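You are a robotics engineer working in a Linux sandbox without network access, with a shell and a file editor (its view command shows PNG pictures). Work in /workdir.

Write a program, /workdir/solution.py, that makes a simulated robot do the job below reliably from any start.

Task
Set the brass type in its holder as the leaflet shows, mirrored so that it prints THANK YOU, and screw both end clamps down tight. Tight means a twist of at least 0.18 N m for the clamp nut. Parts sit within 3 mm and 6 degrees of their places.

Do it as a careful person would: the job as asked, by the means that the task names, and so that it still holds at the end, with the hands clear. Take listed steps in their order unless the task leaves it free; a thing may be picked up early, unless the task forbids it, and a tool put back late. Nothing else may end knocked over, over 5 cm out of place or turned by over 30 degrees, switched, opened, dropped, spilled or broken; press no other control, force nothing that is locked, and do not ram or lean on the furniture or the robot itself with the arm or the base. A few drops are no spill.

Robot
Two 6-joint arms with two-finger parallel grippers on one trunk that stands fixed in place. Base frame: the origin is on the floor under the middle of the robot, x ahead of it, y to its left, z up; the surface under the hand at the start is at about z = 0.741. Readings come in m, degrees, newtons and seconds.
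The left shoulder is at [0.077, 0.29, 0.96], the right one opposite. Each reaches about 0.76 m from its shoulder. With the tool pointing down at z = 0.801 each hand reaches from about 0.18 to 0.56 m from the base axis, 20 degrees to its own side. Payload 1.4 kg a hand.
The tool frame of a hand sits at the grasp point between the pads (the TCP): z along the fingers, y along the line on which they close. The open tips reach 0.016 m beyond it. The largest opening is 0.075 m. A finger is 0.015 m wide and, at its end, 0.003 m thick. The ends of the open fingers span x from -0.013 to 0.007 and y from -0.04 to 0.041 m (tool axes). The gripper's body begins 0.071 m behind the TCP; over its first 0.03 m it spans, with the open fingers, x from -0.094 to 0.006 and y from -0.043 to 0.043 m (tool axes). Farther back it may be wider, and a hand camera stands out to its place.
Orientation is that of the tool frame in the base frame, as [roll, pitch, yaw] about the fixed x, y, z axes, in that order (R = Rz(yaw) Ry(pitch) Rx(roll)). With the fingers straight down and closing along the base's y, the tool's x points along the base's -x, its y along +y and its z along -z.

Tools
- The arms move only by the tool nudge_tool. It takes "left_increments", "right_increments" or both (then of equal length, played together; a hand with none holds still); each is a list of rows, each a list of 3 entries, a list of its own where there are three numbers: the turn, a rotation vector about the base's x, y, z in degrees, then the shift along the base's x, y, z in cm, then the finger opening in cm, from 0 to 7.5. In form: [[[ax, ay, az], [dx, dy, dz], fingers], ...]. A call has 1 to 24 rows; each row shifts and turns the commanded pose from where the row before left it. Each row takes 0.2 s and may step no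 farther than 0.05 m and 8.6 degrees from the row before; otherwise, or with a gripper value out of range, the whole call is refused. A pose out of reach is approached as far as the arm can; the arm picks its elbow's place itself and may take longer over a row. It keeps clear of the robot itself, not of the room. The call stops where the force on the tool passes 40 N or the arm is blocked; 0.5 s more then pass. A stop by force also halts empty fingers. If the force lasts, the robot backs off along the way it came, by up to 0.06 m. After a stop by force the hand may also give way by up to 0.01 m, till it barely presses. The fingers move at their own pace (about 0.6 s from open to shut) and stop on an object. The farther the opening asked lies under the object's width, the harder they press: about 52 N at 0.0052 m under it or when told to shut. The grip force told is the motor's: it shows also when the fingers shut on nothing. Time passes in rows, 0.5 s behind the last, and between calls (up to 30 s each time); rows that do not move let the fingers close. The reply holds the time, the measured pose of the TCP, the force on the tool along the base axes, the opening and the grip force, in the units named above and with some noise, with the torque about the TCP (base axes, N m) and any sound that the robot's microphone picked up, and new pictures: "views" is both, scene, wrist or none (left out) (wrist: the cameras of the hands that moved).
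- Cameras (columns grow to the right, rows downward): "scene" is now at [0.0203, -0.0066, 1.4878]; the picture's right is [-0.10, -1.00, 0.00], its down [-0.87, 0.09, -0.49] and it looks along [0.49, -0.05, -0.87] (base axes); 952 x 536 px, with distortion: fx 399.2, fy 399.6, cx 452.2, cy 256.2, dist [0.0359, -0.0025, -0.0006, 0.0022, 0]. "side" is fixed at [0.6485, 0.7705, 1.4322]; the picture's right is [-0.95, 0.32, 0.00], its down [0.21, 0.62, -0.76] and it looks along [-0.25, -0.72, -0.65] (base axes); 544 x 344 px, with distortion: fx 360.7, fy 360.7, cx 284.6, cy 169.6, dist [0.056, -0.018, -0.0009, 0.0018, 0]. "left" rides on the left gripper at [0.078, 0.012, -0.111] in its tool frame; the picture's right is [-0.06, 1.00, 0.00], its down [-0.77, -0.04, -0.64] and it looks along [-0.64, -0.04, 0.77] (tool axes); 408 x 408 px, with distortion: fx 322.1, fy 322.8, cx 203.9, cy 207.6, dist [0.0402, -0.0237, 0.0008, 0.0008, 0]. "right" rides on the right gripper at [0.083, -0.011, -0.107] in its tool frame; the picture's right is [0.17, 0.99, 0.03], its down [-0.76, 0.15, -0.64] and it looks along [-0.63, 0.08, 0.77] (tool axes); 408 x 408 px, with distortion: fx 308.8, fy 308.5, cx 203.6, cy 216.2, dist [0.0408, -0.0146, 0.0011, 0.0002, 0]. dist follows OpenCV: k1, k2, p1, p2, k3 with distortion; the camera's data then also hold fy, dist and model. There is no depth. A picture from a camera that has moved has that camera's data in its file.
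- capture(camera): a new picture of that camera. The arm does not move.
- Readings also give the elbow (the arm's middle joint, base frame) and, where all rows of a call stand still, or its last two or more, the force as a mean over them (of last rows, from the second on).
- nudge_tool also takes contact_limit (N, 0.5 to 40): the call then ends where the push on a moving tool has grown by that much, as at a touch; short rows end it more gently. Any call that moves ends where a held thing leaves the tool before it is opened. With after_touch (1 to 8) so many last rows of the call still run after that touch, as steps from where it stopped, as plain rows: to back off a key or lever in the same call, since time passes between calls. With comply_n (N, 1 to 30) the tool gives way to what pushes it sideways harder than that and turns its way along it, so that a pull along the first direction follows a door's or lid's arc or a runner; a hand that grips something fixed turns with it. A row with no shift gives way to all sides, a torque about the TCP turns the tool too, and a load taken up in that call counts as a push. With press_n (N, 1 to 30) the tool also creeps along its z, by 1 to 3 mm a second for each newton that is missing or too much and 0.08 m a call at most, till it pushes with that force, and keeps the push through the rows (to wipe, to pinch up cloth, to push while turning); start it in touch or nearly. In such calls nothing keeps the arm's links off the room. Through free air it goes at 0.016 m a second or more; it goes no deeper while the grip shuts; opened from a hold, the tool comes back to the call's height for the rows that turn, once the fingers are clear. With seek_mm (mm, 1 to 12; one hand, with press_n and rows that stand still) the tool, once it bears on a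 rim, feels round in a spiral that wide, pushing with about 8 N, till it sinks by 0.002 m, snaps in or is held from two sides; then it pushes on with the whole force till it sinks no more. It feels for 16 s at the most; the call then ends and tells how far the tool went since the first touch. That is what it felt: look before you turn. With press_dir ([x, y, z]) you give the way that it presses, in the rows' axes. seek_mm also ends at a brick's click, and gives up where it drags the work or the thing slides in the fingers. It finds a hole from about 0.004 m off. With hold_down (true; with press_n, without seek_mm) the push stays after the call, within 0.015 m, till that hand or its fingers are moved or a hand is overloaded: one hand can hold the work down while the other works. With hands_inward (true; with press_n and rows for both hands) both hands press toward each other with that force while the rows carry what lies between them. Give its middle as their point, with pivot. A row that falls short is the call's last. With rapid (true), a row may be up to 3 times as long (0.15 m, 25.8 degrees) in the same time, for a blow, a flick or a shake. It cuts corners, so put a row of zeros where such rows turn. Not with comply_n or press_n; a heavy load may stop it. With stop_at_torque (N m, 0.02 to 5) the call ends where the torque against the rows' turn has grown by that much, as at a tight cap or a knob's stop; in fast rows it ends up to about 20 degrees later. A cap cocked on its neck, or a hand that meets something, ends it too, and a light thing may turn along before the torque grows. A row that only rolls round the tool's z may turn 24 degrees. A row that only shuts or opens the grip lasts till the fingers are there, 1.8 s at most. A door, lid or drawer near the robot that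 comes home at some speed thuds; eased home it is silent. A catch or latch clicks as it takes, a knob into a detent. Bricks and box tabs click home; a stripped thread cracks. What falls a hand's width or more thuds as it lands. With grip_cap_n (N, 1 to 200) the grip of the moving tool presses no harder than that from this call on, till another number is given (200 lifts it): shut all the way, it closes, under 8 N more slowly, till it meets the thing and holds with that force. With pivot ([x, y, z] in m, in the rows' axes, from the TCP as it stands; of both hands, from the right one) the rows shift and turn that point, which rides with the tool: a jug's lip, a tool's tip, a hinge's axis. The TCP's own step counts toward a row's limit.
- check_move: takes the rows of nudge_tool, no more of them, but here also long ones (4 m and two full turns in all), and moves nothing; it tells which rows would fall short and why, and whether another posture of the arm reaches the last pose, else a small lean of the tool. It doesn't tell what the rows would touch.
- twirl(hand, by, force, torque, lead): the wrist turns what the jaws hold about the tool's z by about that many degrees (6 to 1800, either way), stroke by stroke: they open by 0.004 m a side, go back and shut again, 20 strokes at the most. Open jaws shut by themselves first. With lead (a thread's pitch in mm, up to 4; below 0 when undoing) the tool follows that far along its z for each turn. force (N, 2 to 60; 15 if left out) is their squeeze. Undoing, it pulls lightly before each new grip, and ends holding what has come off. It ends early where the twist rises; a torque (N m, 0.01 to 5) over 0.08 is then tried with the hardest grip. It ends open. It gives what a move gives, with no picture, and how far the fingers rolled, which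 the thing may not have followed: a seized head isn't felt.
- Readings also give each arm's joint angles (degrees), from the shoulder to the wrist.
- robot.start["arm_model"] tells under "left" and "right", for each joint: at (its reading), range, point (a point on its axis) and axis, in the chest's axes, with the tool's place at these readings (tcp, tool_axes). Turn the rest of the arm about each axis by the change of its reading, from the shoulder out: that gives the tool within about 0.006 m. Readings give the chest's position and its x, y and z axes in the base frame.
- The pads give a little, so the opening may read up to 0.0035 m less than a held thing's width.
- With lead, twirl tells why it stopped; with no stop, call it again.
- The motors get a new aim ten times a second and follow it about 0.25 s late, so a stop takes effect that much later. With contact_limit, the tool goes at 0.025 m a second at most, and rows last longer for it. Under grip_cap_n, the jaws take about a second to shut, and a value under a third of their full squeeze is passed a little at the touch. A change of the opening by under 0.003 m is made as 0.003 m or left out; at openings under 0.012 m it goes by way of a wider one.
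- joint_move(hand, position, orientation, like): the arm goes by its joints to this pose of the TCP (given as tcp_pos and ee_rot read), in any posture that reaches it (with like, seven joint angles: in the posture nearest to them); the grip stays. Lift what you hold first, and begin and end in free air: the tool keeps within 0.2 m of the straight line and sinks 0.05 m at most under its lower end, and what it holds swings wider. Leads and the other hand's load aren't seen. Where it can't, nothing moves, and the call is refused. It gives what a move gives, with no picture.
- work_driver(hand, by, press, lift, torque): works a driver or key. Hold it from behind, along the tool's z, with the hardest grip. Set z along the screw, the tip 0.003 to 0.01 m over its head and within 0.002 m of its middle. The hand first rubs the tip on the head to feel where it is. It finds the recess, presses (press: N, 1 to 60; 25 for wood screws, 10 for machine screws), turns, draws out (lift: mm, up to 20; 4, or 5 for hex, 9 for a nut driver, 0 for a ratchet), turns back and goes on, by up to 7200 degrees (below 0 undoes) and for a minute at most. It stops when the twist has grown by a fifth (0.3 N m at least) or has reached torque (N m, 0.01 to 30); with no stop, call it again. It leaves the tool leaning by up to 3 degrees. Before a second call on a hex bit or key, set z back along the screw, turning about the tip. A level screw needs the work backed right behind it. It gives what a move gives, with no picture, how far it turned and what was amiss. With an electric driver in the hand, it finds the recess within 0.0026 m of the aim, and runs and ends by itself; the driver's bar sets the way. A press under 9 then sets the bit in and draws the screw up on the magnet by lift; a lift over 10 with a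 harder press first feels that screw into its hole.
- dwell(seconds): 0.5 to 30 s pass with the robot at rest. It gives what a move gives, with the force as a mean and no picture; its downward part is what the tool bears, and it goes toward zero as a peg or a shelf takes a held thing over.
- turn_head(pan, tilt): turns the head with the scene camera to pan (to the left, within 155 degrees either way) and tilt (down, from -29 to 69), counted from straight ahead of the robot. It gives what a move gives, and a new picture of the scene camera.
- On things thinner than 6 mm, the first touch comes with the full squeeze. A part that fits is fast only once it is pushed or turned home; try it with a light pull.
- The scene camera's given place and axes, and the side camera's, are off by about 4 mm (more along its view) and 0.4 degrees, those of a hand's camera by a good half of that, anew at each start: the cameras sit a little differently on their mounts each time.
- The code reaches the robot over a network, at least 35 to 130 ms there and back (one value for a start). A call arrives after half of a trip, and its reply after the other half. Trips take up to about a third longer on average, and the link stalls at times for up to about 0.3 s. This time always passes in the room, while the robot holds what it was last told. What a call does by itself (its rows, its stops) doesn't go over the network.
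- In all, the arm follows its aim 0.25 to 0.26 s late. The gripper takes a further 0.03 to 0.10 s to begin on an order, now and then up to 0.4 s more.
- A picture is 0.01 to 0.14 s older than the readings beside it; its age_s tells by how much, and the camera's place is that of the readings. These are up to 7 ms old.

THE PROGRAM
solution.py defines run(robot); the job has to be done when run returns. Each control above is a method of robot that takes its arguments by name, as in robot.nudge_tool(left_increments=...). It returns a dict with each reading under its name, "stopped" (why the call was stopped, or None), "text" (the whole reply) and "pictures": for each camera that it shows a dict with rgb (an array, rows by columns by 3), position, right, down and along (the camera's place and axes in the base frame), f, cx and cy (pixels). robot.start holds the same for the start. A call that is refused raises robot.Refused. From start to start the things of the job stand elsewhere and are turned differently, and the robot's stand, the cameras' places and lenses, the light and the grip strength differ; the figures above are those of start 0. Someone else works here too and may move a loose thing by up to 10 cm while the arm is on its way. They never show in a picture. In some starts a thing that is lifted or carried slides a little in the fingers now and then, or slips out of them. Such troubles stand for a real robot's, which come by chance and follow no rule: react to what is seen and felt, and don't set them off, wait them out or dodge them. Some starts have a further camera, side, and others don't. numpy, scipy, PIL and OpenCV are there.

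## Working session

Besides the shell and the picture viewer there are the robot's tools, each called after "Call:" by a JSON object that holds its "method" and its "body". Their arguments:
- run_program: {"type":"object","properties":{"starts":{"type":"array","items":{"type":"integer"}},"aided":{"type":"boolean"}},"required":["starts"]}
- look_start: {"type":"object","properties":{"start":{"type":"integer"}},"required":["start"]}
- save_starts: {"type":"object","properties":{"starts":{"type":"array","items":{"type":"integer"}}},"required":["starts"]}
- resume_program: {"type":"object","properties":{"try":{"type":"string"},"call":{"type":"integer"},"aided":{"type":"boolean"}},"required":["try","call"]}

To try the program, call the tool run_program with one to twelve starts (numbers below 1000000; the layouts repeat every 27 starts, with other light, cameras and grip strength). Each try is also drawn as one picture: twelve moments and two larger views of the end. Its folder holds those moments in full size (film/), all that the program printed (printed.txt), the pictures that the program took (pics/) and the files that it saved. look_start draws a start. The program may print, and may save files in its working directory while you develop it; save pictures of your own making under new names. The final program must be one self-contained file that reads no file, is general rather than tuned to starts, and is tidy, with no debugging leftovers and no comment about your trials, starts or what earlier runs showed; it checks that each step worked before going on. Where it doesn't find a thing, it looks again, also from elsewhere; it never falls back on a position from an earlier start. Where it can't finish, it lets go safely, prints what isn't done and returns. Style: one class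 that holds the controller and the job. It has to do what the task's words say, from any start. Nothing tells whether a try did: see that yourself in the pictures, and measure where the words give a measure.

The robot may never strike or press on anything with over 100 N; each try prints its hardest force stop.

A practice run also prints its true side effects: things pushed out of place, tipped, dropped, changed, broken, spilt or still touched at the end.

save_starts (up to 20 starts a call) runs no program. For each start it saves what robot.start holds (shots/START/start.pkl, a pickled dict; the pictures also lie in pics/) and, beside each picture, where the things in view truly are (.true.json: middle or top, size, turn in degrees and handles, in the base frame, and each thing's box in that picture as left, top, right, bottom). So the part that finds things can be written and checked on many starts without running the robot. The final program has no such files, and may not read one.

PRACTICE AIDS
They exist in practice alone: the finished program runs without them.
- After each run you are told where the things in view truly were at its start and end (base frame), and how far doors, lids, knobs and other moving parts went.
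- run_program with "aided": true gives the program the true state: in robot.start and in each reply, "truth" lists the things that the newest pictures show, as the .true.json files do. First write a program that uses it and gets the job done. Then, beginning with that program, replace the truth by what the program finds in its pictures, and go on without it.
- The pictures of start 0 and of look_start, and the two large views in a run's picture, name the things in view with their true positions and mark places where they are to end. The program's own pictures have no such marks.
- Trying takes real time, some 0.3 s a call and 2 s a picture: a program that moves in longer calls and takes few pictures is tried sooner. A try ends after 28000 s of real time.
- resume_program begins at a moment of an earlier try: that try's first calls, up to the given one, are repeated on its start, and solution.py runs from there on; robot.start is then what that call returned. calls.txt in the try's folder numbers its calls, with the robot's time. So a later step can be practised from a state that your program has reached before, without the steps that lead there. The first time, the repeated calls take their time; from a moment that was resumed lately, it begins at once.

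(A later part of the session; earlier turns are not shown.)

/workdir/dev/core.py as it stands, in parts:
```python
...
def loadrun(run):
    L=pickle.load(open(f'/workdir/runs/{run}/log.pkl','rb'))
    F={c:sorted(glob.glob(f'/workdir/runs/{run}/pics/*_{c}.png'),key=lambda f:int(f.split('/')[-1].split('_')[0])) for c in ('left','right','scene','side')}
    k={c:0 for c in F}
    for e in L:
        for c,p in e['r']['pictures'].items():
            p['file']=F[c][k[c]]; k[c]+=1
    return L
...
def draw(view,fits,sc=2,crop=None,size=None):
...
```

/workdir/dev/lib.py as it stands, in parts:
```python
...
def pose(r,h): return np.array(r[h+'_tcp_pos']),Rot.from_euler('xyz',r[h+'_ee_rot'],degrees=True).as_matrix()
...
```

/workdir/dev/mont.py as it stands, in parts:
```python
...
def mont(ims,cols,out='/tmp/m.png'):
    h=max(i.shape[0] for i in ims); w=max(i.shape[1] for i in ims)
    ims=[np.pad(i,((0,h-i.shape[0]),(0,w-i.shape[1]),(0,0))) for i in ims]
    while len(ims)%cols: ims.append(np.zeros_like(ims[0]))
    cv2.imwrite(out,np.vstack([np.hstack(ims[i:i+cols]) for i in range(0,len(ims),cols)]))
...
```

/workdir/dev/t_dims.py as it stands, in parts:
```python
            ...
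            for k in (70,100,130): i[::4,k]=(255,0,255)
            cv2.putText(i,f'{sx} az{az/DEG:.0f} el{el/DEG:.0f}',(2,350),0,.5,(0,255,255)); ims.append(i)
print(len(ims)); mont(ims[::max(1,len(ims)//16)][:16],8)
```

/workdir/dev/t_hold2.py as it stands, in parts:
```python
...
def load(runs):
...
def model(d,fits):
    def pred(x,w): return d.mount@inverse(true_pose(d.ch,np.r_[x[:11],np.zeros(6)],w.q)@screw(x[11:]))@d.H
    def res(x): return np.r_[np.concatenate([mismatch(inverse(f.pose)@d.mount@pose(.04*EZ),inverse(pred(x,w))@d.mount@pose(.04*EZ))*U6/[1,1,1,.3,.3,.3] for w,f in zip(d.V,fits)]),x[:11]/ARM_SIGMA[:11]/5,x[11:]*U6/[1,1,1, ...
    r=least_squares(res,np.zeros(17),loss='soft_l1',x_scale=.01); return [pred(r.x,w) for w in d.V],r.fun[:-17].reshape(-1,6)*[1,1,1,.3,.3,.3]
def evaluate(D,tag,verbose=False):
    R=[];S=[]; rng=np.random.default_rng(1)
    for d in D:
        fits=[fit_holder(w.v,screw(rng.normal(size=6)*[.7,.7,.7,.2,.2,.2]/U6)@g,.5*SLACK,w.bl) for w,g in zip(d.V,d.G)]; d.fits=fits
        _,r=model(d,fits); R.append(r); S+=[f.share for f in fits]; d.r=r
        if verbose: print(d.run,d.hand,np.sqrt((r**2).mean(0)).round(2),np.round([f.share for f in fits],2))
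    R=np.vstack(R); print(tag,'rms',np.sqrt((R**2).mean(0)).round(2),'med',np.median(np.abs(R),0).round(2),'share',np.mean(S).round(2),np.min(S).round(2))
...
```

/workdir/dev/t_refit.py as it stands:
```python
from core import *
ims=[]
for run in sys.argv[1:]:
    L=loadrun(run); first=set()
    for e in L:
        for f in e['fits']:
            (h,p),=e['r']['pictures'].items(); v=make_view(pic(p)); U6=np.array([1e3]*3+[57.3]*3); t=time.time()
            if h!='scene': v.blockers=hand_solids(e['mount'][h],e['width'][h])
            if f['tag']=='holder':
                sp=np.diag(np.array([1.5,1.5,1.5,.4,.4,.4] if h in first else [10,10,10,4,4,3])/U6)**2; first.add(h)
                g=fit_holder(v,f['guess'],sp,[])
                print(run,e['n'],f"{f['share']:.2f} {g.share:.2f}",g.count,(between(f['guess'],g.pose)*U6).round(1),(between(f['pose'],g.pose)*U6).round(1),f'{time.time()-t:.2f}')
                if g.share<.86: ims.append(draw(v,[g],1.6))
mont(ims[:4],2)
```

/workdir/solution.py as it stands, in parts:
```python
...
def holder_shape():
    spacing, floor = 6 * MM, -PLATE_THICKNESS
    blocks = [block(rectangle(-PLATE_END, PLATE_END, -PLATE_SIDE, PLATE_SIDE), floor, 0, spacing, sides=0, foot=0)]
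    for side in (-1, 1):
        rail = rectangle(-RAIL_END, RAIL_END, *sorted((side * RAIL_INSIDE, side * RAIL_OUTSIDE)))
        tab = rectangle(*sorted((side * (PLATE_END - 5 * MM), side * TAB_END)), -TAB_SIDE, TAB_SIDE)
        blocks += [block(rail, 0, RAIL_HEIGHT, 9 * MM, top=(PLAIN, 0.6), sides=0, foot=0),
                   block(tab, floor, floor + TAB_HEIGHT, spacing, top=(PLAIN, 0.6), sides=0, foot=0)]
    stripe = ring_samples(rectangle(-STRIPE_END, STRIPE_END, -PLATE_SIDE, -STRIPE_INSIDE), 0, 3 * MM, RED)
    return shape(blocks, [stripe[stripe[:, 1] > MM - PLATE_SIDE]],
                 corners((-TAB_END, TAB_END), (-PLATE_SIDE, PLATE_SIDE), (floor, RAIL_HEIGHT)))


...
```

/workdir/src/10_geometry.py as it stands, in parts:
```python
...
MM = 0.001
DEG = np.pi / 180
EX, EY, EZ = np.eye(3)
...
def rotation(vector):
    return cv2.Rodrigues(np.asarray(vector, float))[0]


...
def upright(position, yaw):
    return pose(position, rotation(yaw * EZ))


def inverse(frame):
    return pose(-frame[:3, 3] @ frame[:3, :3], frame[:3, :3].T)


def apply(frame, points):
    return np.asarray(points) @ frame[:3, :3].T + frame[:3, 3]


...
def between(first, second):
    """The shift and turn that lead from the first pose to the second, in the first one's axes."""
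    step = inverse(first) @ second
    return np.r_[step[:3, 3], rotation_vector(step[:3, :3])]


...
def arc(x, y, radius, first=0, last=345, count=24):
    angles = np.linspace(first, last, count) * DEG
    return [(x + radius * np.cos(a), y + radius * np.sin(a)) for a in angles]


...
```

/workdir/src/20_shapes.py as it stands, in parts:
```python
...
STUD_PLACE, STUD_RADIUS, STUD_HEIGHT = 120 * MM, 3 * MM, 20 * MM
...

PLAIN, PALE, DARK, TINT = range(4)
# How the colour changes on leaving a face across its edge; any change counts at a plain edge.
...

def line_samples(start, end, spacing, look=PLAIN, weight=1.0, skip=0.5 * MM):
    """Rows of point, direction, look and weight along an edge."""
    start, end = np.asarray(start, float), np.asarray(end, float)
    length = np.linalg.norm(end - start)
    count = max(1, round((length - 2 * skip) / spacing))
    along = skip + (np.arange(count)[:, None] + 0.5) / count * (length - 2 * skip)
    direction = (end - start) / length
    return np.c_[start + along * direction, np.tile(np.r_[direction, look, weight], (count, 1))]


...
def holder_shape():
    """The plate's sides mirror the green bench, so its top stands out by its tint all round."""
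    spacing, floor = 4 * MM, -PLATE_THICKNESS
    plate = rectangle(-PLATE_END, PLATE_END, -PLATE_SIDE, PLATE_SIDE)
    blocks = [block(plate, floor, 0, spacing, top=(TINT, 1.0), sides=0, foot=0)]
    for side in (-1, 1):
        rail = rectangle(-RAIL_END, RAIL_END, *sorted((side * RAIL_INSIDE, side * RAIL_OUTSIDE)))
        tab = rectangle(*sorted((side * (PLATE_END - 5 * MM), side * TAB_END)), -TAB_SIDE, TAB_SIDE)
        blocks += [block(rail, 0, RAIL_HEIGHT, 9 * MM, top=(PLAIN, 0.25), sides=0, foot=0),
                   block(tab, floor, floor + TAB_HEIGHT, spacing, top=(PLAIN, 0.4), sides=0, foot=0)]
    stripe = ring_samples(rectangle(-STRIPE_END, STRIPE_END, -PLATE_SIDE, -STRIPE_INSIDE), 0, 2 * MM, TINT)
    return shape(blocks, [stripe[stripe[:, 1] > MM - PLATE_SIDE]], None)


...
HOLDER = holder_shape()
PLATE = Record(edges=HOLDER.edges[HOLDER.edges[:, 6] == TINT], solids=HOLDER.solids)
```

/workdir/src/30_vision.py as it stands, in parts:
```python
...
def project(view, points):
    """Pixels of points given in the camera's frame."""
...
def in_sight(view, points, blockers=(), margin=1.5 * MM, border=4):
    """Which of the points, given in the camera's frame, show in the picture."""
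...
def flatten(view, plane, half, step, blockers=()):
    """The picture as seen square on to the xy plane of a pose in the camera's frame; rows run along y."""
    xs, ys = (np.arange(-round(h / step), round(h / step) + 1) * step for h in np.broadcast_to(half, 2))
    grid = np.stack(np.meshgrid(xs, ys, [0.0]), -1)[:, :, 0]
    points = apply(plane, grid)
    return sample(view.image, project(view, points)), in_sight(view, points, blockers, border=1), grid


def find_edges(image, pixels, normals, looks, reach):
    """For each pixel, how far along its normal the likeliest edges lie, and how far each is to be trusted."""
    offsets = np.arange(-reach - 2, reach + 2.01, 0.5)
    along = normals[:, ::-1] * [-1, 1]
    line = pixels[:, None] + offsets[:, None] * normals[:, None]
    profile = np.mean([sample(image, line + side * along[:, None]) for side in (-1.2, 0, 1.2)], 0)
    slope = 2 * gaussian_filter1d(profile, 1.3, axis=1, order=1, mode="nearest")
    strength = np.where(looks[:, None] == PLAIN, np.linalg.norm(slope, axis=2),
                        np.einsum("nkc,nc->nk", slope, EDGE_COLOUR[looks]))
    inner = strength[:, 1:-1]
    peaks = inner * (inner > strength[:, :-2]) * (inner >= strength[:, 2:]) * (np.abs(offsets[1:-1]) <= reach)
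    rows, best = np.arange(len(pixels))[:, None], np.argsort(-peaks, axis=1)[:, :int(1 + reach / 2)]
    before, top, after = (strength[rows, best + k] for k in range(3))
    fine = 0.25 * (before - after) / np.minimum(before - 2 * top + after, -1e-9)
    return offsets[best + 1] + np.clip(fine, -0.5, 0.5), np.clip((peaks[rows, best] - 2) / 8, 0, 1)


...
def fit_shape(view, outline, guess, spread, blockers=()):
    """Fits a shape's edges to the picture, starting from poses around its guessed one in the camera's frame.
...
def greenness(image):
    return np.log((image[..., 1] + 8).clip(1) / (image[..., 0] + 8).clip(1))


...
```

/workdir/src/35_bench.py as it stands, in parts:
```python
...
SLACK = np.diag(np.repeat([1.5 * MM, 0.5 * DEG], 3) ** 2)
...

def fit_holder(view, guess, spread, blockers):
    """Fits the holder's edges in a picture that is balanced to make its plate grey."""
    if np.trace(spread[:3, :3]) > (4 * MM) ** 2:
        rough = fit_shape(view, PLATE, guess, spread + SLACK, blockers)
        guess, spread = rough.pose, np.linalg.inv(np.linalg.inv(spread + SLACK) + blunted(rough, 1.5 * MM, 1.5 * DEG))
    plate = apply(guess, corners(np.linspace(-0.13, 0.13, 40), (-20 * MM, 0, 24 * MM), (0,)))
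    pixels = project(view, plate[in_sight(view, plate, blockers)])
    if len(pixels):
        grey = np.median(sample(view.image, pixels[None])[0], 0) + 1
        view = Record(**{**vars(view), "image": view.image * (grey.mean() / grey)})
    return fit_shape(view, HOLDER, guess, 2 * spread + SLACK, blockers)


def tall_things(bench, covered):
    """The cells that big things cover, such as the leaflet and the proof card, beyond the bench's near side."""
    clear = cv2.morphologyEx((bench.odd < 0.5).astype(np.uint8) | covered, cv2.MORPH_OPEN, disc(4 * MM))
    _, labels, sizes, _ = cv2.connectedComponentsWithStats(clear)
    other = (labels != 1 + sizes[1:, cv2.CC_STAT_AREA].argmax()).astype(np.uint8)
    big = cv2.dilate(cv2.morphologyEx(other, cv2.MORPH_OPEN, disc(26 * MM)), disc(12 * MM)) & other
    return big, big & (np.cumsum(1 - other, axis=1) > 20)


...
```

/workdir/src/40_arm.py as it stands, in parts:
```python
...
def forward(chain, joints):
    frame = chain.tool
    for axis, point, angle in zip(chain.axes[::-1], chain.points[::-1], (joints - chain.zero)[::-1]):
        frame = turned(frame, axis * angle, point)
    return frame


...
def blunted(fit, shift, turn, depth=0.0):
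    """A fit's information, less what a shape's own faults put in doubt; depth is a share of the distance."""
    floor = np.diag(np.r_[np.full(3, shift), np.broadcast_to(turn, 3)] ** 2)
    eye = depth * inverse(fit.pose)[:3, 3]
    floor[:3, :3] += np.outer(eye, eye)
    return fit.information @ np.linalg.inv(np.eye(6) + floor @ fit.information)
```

```bash
cd /workdir/dev && cat > t_hold3.py <<'E'
from t_hold2 import *
np.set_printoptions(precision=1)
D=pickle.load(open('/tmp/D.pkl','rb')); evaluate(D,'x')
for d in (D[1],D[6],D[5]):
    print(d.run,d.hand)
    for w,f,r in zip(d.V,d.fits,d.r):
        print(w.n,(w.q/DEG).round(0),f'{f.share:.2f}',r)
E
python3 t_hold3.py
```

```text
x rms [1.1 1.3 1.7 0.4 0.3 0.3] med [0.5 0.4 0.6 0.1 0.2 0.1] share 0.82 0.49
012_start12 right
47 [27. 44. 72. 43. 90. -0.] 0.84 [ 0.4  2.5 -1.4 -0.6  0.1 -0.2]
49 [ 25.  51.  62.  57. 109.  63.] 0.91 [ 1.2  2.7 -2.5 -0.3  0.2  0.2]
51 [ 30.  51.  67.  51.  73. -47.] 0.81 [-0.7  1.8 -3.1  0.6  0.4 -0.1]
54 [ 26.  69.  47.  42.  55. -48.] 0.57 [ 0.3 -1.9  0.6 -0.3  1.6  0.6]
58 [ 24.  71.  40.  58.  69. -55.] 0.49 [-0.1 -0.7 -0.6  0.5 -0.   0.2]
62 [ 21.  68.  45.  63.  77. -59.] 0.66 [ 2.8 -2.4  5.9 -0.1 -0.4  0. ]
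66 [ 22.  67.  42.  67.  77. -59.] 0.89 [-1.7 -0.2  6.8  0.1 -0.1 -0.1]
69 [22. 64. 50. 55. 98. 29.] 0.86 [-0.8 -0.2  0.1  0.6 -0.3  0. ]
73 [ 22.  67.  42.  67. 104.  69.] 0.89 [-5.4 -2.1  1.6  0.7 -0.2  0.1]
77 [ 36.  65.  50.  40. 113.  38.] 0.75 [ 1.5  1.9 -0.2 -1.8  0.1 -0.4]
012_start19 left
6 [10. 48. 63. 59. 90. -0.] 0.72 [-1.7  1.9 -2.9  0.6 -0.7 -0.4]
8 [ 4. 39. 77. 54. 95. 56.] 0.84 [ 2.3 -1.6  4.8 -0.1  0.2  0.3]
10 [ 20.  44.  74.  49.  80. -49.] 0.76 [ 0.7 -0.1  0.2 -0.1  0.4  0.1]
13 [ 32.  61.  49.  58.  78. -56.] 0.88 [-1.   0.3  1.   0.1 -0.1 -0.1]
17 [ 32.  62.  51.  54.  77. -56.] 0.85 [-0.2  0.   0.4  0.1 -0.2  0. ]
21 [ 26.  53.  67.  47.  76. -62.] 0.81 [ 0.4 -0.4 -0.6 -0.4  0.5 -0.3]
25 [ 20.  48.  78.  44.  76. -69.] 0.78 [ 0.5 -0.3 -0.4  0.3  0.2  0. ]
29 [ 13.  45.  84.  44.  75. -76.] 0.90 [-0.2 -0.3 -0.1 -0.2  0.  -0.1]
33 [  5.  42.  88.  44.  75. -85.] 0.87 [-0.4 -0.4  0.2 -0.1 -0.3  0.1]
37 [  5.  40.  85.  49.  75. -84.] 0.88 [-1.2  0.1  1.5 -0.1  0.1  0. ]
40 [ 5. 38. 92. 31. 92.  5.] 0.80 [-0.4  3.3 -4.2  0.4 -0.1 -0. ]
44 [  5.  39.  90.  36. 101.  45.] 0.90 [ 0.7 -1.7  0.9 -0.3  0.   0.2]
48 [20. 43. 81. 38. 95. 20.] 0.81 [ 0.8  2.3 -3.9  0.2 -0.2 -0.2]
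012_start5 right
52 [39. 43. 68. 47. 90. -0.] 0.63 [-0.2  0.5 -1.4  0.1  0.1  0. ]
54 [ 40.  46.  66.  53. 109.  62.] 0.90 [ 1.2 -1.5  1.4  0.1 -0.   0. ]
56 [ 43.  45.  72.  44.  74. -48.] 0.79 [-1.6  0.6 -0.   0.2  0.8  0.3]
59 [ 41.  64.  51.  35.  65. -40.] 0.86 [-0.7 -1.   0.4 -0.2 -0.  -0.1]
63 [ 38.  60.  56.  44.  71. -45.] 0.97 [-0.  -0.3 -0.2 -0.2 -0.2  0. ]
67 [ 36.  57.  61.  50.  78. -50.] 0.89 [1.5 0.6 0.1 0.1 0.  0. ]
71 [ 36.  55.  59.  53.  78. -50.] 0.87 [ 2.5 -0.5  0.6 -0.3 -0.2 -0.1]
74 [36. 55. 63. 48. 99. 38.] 0.82 [ 0.1  0.8 -0.2  0.  -0.  -0. ]
78 [ 36.  58.  56.  60. 104.  79.] 0.91 [-0.4 -1.6  0.3 -0.4 -0.   0.1]
82 [ 50.  65.  43.  45. 117.  48.] 0.65 [-0.8  3.6 -2.4  1.2  0.2 -0. ]
```

```bash
cd /workdir/dev && cat > t_hold3.py <<'E'
from t_hold2 import *
D=pickle.load(open('/tmp/D.pkl','rb')); evaluate([D[1],D[6]],'x'); ims=[]
for d,ns in ((D[1],(62,66,73)),(D[6],(8,40,48))):
    for w,f in zip(d.V,d.fits):
        if w.n in ns: ims.append(draw(w.v,[f],1.25))
mont(ims,3)
E
python3 t_hold3.py
```

```text
x rms [1.34 2.1  2.45 0.34 0.47 0.26] med [0.63 1.17 0.82 0.28 0.21 0.15] share 0.77 0.1
```

View /tmp/m.png

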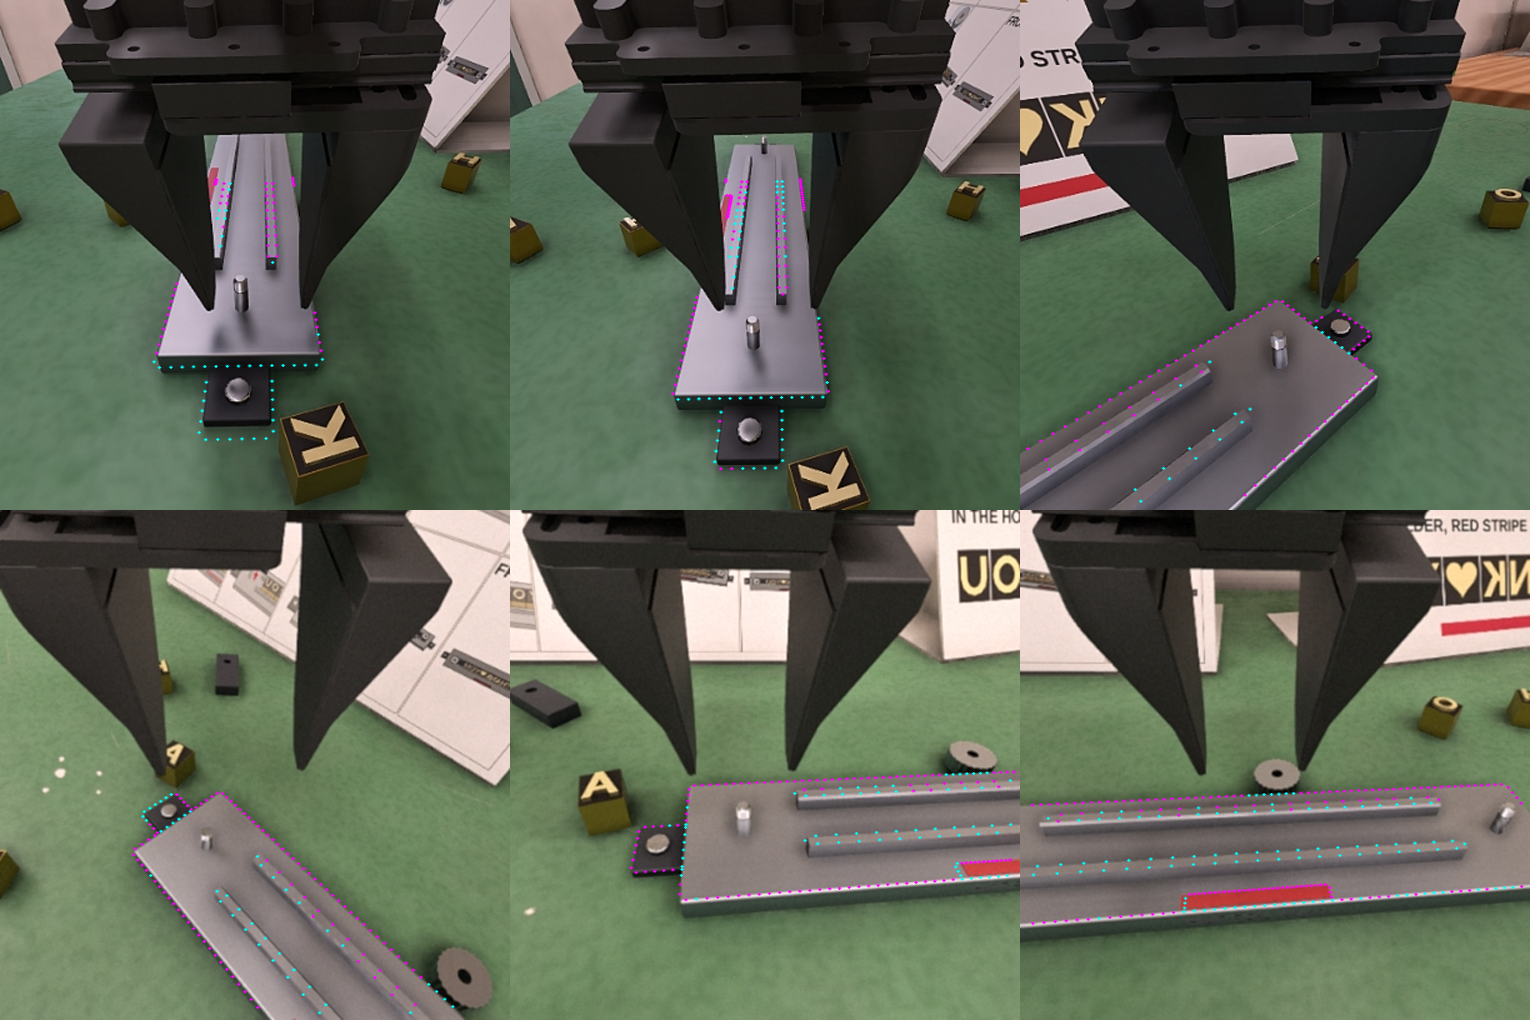

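```bash
cd /workdir && python3 - <<'E'
s=open('src/20_shapes.py').read()
a=s.index('PLAIN, PALE'); b=s.index('def line_samples')
s=s[:a]+'''# On leaving a face across its edge, the colour changes in any way, turns greener, darkens or brightens.
PLAIN, TINT, PALE, DARK = range(4)
EDGE_COLOUR = np.array([[0, 0, 0], [0, 0, 0], [-0.65, -0.62, -0.44], [0.58, 0.58, 0.58]])


'''+s[b:]
s=s.replace('top=(PLAIN, 0.25)','top=(PLAIN, 0.4)').replace('spacing, top=(PLAIN, 0.4)','spacing, top=(PLAIN, 0.6)')
open('src/20_shapes.py','w').write(s)
s=open('src/30_vision.py').read()
s=s.replace("np.where(looks[:, None] == PLAIN, np","np.where(looks[:, None] <= TINT, np")
s=s.replace('''    rows, best = np.arange(len(pixels))[:, None], np.argsort(-peaks, axis=1)[:, :int(1 + reach / 2)]
''','''    greening = gaussian_filter1d(greenness(profile), 4, axis=1, order=1, mode="nearest")[:, 1:-1]
    trust = (1 - 4 / (peaks + 2)).clip(0) * np.where(looks[:, None] == TINT, (greening / 0.02).clip(0.15, 1), 1)
    rows, best = np.arange(len(pixels))[:, None], np.argsort(-trust, axis=1)[:, :int(1 + min(reach / 2, 6))]
''').replace("np.clip((peaks[rows, best] - 2) / 8, 0, 1)","trust[rows, best]").replace("np.arange(-reach - 2, reach + 2.01, 0.5)","np.arange(-reach - 3, reach + 3.01, 0.5)")
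open('src/30_vision.py','w').write(s)
s=open('src/35_bench.py').read()
a=s.index('def fit_holder'); b=s.index('def tall_things')
s=s[:a]+'''def fit_holder(view, guess, spread, blockers):
    """Fits the holder's edges; from a rough guess, first its plate alone."""
    if np.trace(spread[:3, :3]) > (4 * MM) ** 2:
        for _ in range(2):
            rough = fit_shape(view, PLATE, guess, spread + SLACK, blockers)
            guess = rough.pose
        spread = np.linalg.inv(np.linalg.inv(spread + SLACK) + blunted(rough, 1.5 * MM, 1.5 * DEG))
    return fit_shape(view, HOLDER, guess, 2 * spread + SLACK, blockers)


'''+s[b:]
open('src/35_bench.py','w').write(s)
E
cd dev; cat > t_hold3.py <<'E'
from t_hold2 import *
D=pickle.load(open('/tmp/D.pkl','rb'))
for k in range(3):
    for d in D: d.G,_=model(d,[fit_holder(w.v,g,3*SLACK,w.bl) for w,g in zip(d.V,d.G)])
pickle.dump(D,open('/tmp/D.pkl','wb'))
evaluate(D,'x',True)
E
python3 t_hold3.py; python3 t_refit.py 011_start12 011_start0 | grep -E " (3|6|15|28|30|44|52) 0"
```

```text
012_start12 left [0.77 0.95 0.59 0.43 0.24 0.19] [0.79 0.94 0.82 0.89 0.92 0.99 0.91 0.97 0.88 0.93 0.72]
012_start12 right [1.49 2.4  1.41 0.33 0.25 0.26] [0.87 0.96 0.99 0.97 0.96 0.92 0.96 0.97 0.97 0.82]
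012_start0 left [0.51 0.29 0.41 0.32 0.16 0.12] [0.98 0.99 0.98 0.95 0.93 0.94 0.97 0.98 0.98 0.98 0.94 0.96 0.81]
012_start0 right [0.42 0.32 0.31 0.39 0.23 0.13] [0.99 1.   0.99 0.92 0.97 0.95 0.94 0.98 0.93 0.93 0.94 0.97 0.82]
012_start5 left [0.65 0.24 0.51 0.37 0.17 0.15] [0.98 0.99 0.99 0.87 0.95 0.97 0.96 0.92 0.95 0.97 0.88 0.96 0.84]
012_start5 right [0.59 0.24 0.39 0.29 0.13 0.13] [0.97 0.97 0.99 0.99 0.96 0.95 0.94 0.9  0.97 0.73]
012_start19 left [0.62 0.37 0.82 0.29 0.18 0.14] [0.97 0.98 0.99 0.96 0.97 0.94 0.98 0.94 0.96 0.95 0.88 0.98 0.84]
012_start19 right [0.47 0.85 0.62 0.36 0.23 0.17] [0.84 0.96 0.96 0.92 0.95 0.98 0.97]
x rms [0.74 0.93 0.69 0.35 0.2  0.16] med [0.45 0.26 0.3  0.23 0.13 0.11] share 0.94 0.72
011_start12 3 0.91 0.94 331 [-1.  -0.  -3.6  1.8 -0.6  0.7] [-0.2  0.2 -0.1  0.7 -0.5 -0.3] 0.05
011_start12 6 0.83 0.84 327 [18.1  6.5 13.   3.3 -2.4 -0.3] [ 0.1  0.  -0.1 -0.  -0.1 -0. ] 0.06
011_start12 15 0.89 0.94 285 [12.1 -3.2 -7.8 -4.5 -0.5 -2.5] [-0.  -0.   0.1 -0.1  0.1  0. ] 0.05
011_start12 28 0.74 0.82 219 [ 0.9  0.2  0.3 -0.2  0.2  0.1] [ 0.1 -0.3  2.7  4.3  0.2  0.1] 0.02
011_start12 30 0.83 0.85 92 [-2.2 -5.1  2.8  0.2 -0.5  0. ] [-2.3  0.6 -1.2  0.3 -0.5 -0.3] 0.01
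011_start12 44 0.71 0.66 133 [ 0.4 -2.8  1.4 -0.1 -0.3  0.2] [-0.1 -0.6  0.4 -0.   0.1 -0.1] 0.01
011_start12 52 0.61 0.85 72 [-0.1 -2.6 -0.1  0.5 -0.2  0.3] [-2.2 -2.2  4.4  1.2 -0.4  0.6] 0.01
011_start0 3 0.95 0.99 329 [-2.7 -3.   1.4  0.2 -0.1  1.2] [-0.   0.  -0.   0.  -0.1 -0. ] 0.04
011_start0 15 0.97 0.99 286 [-9.8 10.9  3.2  2.5 -0.1 -1.5] [-0.   0.  -0.1 -0.1  0.  -0. ] 0.05
011_start0 28 0.94 0.95 142 [-0.1  0.2 -0.8  0.5  0.  -0. ] [-0.2  0.5 -0.5  0.2  0.  -0. ] 0.01
011_start0 44 0.99 0.99 63 [-1.5 -0.9  0.5  0.1 -0.   0.2] [ 0.1 -0.1  0.   0.1 -0.  -0. ] 0.01
```

```bash
cd /workdir/dev && cat > t_hold3.py <<'E'
from t_hold2 import *
np.set_printoptions(precision=2)
D=pickle.load(open('/tmp/D.pkl','rb')); evaluate(D,'x')
for d in (D[1],D[7]):
    print(d.run,d.hand); L=loadrun(d.run); G,_=model(d,d.fits)
    for w,f,r,g in zip(d.V,d.fits,d.r,G):
        J=np.transpose([between(forward(d.ch,w.q),forward(d.ch,w.q+1e-5*u))/1e-5 for u in np.eye(6)])
        dq=np.linalg.solve(J,between(inverse(g)@d.mount,inverse(f.pose)@d.mount))
        print(w.n,f'{f.share:.2f}',r,'dq',dq/DEG,'strain1',((L[w.n-1]['cmd'][d.hand]-w.q)/DEG)[0].round(2))
mont([draw(d.V[-1].v,[d.fits[-1]],3)[560:1000] for d in (D[5],D[3])],1)
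E
python3 t_hold3.py
```

```text
x rms [0.74 0.93 0.69 0.35 0.2  0.16] med [0.45 0.26 0.3  0.23 0.13 0.11] share 0.94 0.72
012_start12 right
47 0.87 [ 1.7   3.34 -0.27  0.04 -0.04 -0.21] dq [ 0.35 -0.46  0.69 -0.22 -0.02  0.16] strain1 0.37
49 0.96 [-0.49  3.22 -0.77 -0.17  0.07 -0.19] dq [ 0.21 -1.06  1.74 -0.79  0.14 -0.  ] strain1 -0.4
51 0.99 [ 1.44  4.23 -1.75 -0.33  0.07 -0.2 ] dq [ 0.53 -1.05  1.44 -0.7   0.3   0.27] strain1 0.38
54 0.97 [ 0.13 -1.68  0.29  0.36 -0.01  0.48] dq [-0.1   0.71 -1.31  0.63 -0.    0.51] strain1 -0.34
58 0.96 [-1.84 -2.44  2.23  0.42 -0.18  0.42] dq [-0.42  1.09 -1.6   0.76 -0.33  0.09] strain1 0.53
62 0.92 [-0.65 -1.24  0.   -0.07  0.01  0.17] dq [-0.11  0.2  -0.37  0.11  0.06  0.06] strain1 -0.23
66 0.96 [-0.46 -0.29  0.22 -0.11  0.31  0.05] dq [ 0.07  0.13 -0.22  0.13  0.34  0.07] strain1 0.42
69 0.97 [ 1.44  0.02  0.47  0.39 -0.24  0.03] dq [-0.02  0.67 -1.23  0.79 -0.38  0.1 ] strain1 -0.49
73 0.97 [-3.23 -2.22  1.59  0.56 -0.3  -0.03] dq [-0.65  0.86 -1.32  0.65 -0.58 -0.65] strain1 -0.36
77 0.82 [ 0.76  1.65 -2.88 -0.43  0.58 -0.36] dq [ 0.39 -0.43  0.31  0.06  0.63 -0.33] strain1 0.3
012_start19 right
53 0.84 [-0.06 -0.94  1.32  0.24 -0.48 -0.17] dq [-0.31  0.11  0.13 -0.35 -0.67 -0.28] strain1 0.48
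55 0.96 [ 0.57 -0.07 -0.23  0.06  0.21  0.22] dq [ 0.11  0.4  -0.8   0.69  0.2   0.31] strain1 0.53
57 0.96 [-1.01 -0.97  0.52 -0.03 -0.26 -0.28] dq [-0.26 -0.09  0.35 -0.32 -0.32 -0.49] strain1 0.46
60 0.92 [-0.26  0.26 -0.06  0.22  0.16 -0.03] dq [-0.01  0.38 -0.86  0.78 -0.01 -0.05] strain1 -0.29
64 0.95 [ 0.22 -0.01 -0.6  -0.7   0.    0.15] dq [ 0.17 -1.2   2.32 -1.79  0.45  0.24] strain1 -0.33
68 0.98 [ 0.28  1.72 -0.02 -0.5   0.13  0.06] dq [ 0.27 -1.4   2.76 -1.81  0.46  0.24] strain1 0.41
71 0.97 [ 0.05  0.37 -0.49  0.19  0.    0.12] dq [-0.01  0.12 -0.42  0.49 -0.06  0.15] strain1 0.53
```

View /tmp/m.png

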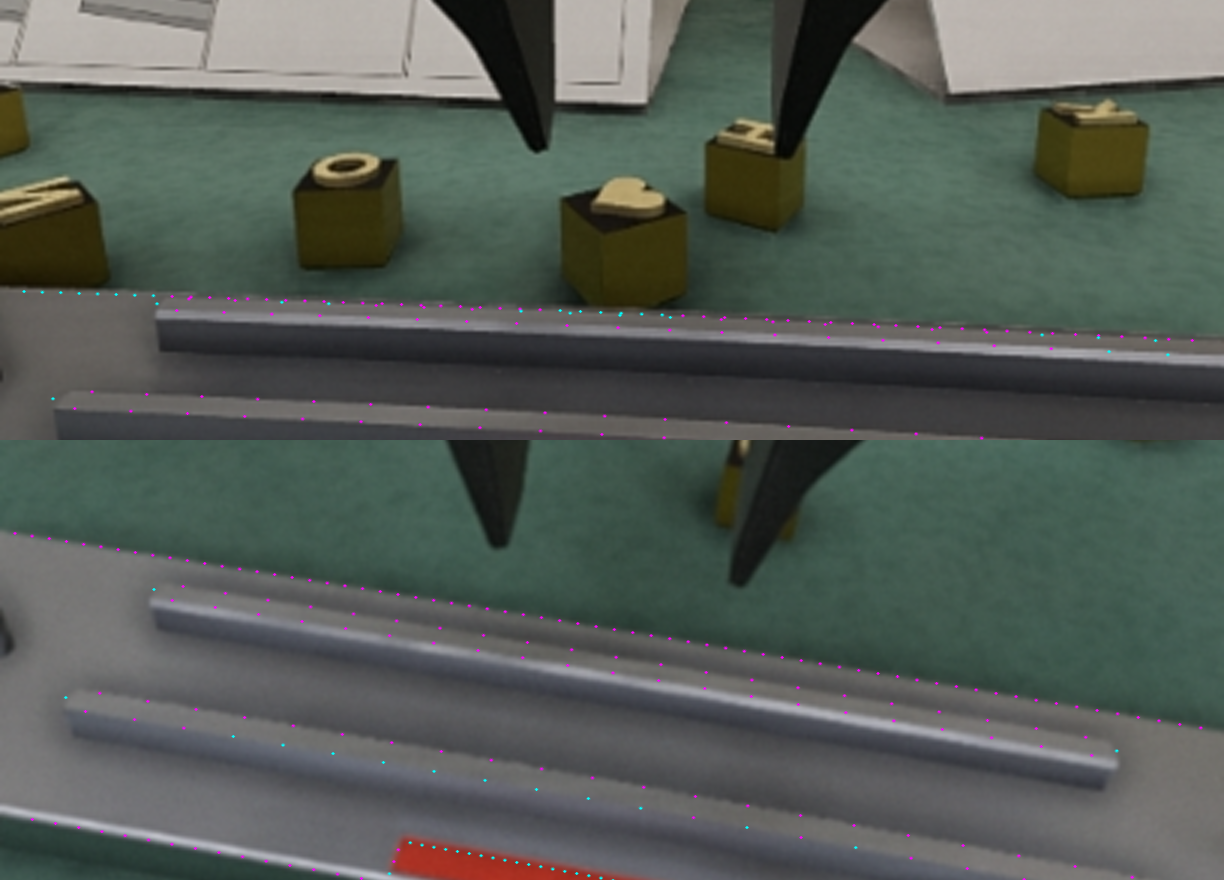

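```bash
cd /workdir/dev && cat > t_hold4.py <<'E'
from t_hold2 import *
np.set_printoptions(precision=2)
D=pickle.load(open('/tmp/D.pkl','rb'))
def group(e):
    x,y,z=np.abs(e[0]),e[1],e[2]; d='end' if abs(e[4])>.5 else 'side'
    if z>4e-3: return ('railend' if d=='end' else 'railin' if abs(y)<.0135 else 'railout'),'railz'
    if z<-4e-3: return 'tab'+d,'tabz'
    if x<=.031 and abs(y)<.0309: return 'str'+d,'strz'
    return d,None
N=['side','railend','railin','railout','railz','tabend','tabside','tabz','strend','strside','strz']; tot=np.zeros(len(N))
def moves(E):
    M=np.zeros((len(E),len(N),3))
    for i,e in enumerate(E):
        a,b=group(e)
        if a in N: M[i,N.index(a)]=np.cross(e[3:6],EZ)
        if b: M[i,N.index(b)]=EZ
    return M
for it in range(5):
    A=np.eye(len(N))*1e4; b=np.zeros(len(N)); sh=[]
    for d in D:
        for w,g in zip(d.V,d.G):
            f=fit_holder(w.v,g if it==0 else w.fit.pose,SLACK,w.bl); w.fit=f; sh.append(f.share); E=f.debug[0]; nr=f.debug[2]
            px=project(w.v,apply(f.pose,E[:,:3])); off,tr=find_edges(w.v.image,px,nr,E[:,6].astype(int),4)
            ww=tr/(1+(off/2)**2)**2; k=ww.argmax(1); i=np.arange(len(k)); off,ww=off[i,k],ww[i,k]*E[:,7]
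            pull=np.stack([np.sum((project(w.v,apply(f.pose,E[:,:3]+1e-5*u))-px)*nr,1)/1e-5 for u in np.eye(3)],1)
            J=np.c_[pull,np.cross(E[:,:3],pull)]; K=np.einsum('ni,nki->nk',pull,moves(E))
            Hp=np.linalg.inv((J.T*ww)@J+np.linalg.inv(9*SLACK)); C=(K.T*ww)@J
            A+=(K.T*ww)@K-C@Hp@C.T; b+=K.T@(ww*off)-C@Hp@J.T@(ww*off)
    x=np.linalg.solve(A,b)*1.3; tot+=x; HOLDER.edges[:,:3]+=np.einsum('nki,k->ni',moves(HOLDER.edges),x); HOLDER.solids=[s+[0,0,0,5e-4*(it==0)] for s in HOLDER.solids]
    print(np.mean(sh).round(3),dict(zip(N,(tot*1e3).round(2).tolist())))
ims=[]
for d in (D[1],D[2],D[4],D[5]):
    for w in d.V:
        for sx in (-1,1):
            S=w.fit.pose@pose(sx*STUD_PLACE*EX); eye=inverse(S)[:3,3]
            if np.linalg.norm(eye)<.172 and in_sight(w.v,apply(S,[[0,0,0],[0,0,.02]]),w.bl).all():
                az=np.arctan2(eye[1],eye[0]); P=S@upright(0,az+np.pi/2)@pose(.01*EZ,rotation(np.pi/2*EX))
                im=flatten(w.v,P,(.009,.017),.0001)[0][::-1,:,::-1].clip(0,255).astype(np.uint8).copy(); e=inverse(P)[:3,3]
                for z in (0,STUD_HEIGHT):
                    Q=apply(inverse(P)@S,np.c_[arc(0,0,.003),np.full(24,z)]); Q=e+(Q-e)*e[2]/(e[2]-Q[:,2:])
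                    for q in Q: cv2.circle(im,(int(round(90+q[0]*1e4)),int(round(170-q[1]*1e4))),1,(0,0,255),-1)
                cv2.putText(im,f'{sx} az{az/DEG:.0f}',(2,12),0,.45,(0,255,255)); ims.append(im)
print(len(ims)); mont(ims[:16],8)
E
python3 t_hold4.py
```

```text
0.937 {'side': 0.03, 'railend': -0.2, 'railin': 0.12, 'railout': 0.08, 'railz': 0.08, 'tabend': 0.13, 'tabside': -0.11, 'tabz': 0.1, 'strend': 0.08, 'strside': 0.1, 'strz': 1.39}
0.961 {'side': 0.01, 'railend': -0.2, 'railin': 0.12, 'railout': 0.04, 'railz': 0.1, 'tabend': 0.17, 'tabside': -0.25, 'tabz': 0.26, 'strend': 0.06, 'strside': 0.1, 'strz': 1.2}
0.965 {'side': 0.0, 'railend': -0.2, 'railin': 0.12, 'railout': 0.04, 'railz': 0.11, 'tabend': 0.16, 'tabside': -0.34, 'tabz': 0.38, 'strend': 0.07, 'strside': 0.12, 'strz': 1.22}
0.967 {'side': -0.0, 'railend': -0.2, 'railin': 0.12, 'railout': 0.04, 'railz': 0.11, 'tabend': 0.06, 'tabside': -0.4, 'tabz': 0.54, 'strend': 0.07, 'strside': 0.12, 'strz': 1.21}
0.968 {'side': 0.03, 'railend': -0.19, 'railin': 0.11, 'railout': 0.06, 'railz': 0.08, 'tabend': -0.33, 'tabside': -0.45, 'tabz': 0.82, 'strend': 0.07, 'strside': 0.09, 'strz': 1.21}
13
```

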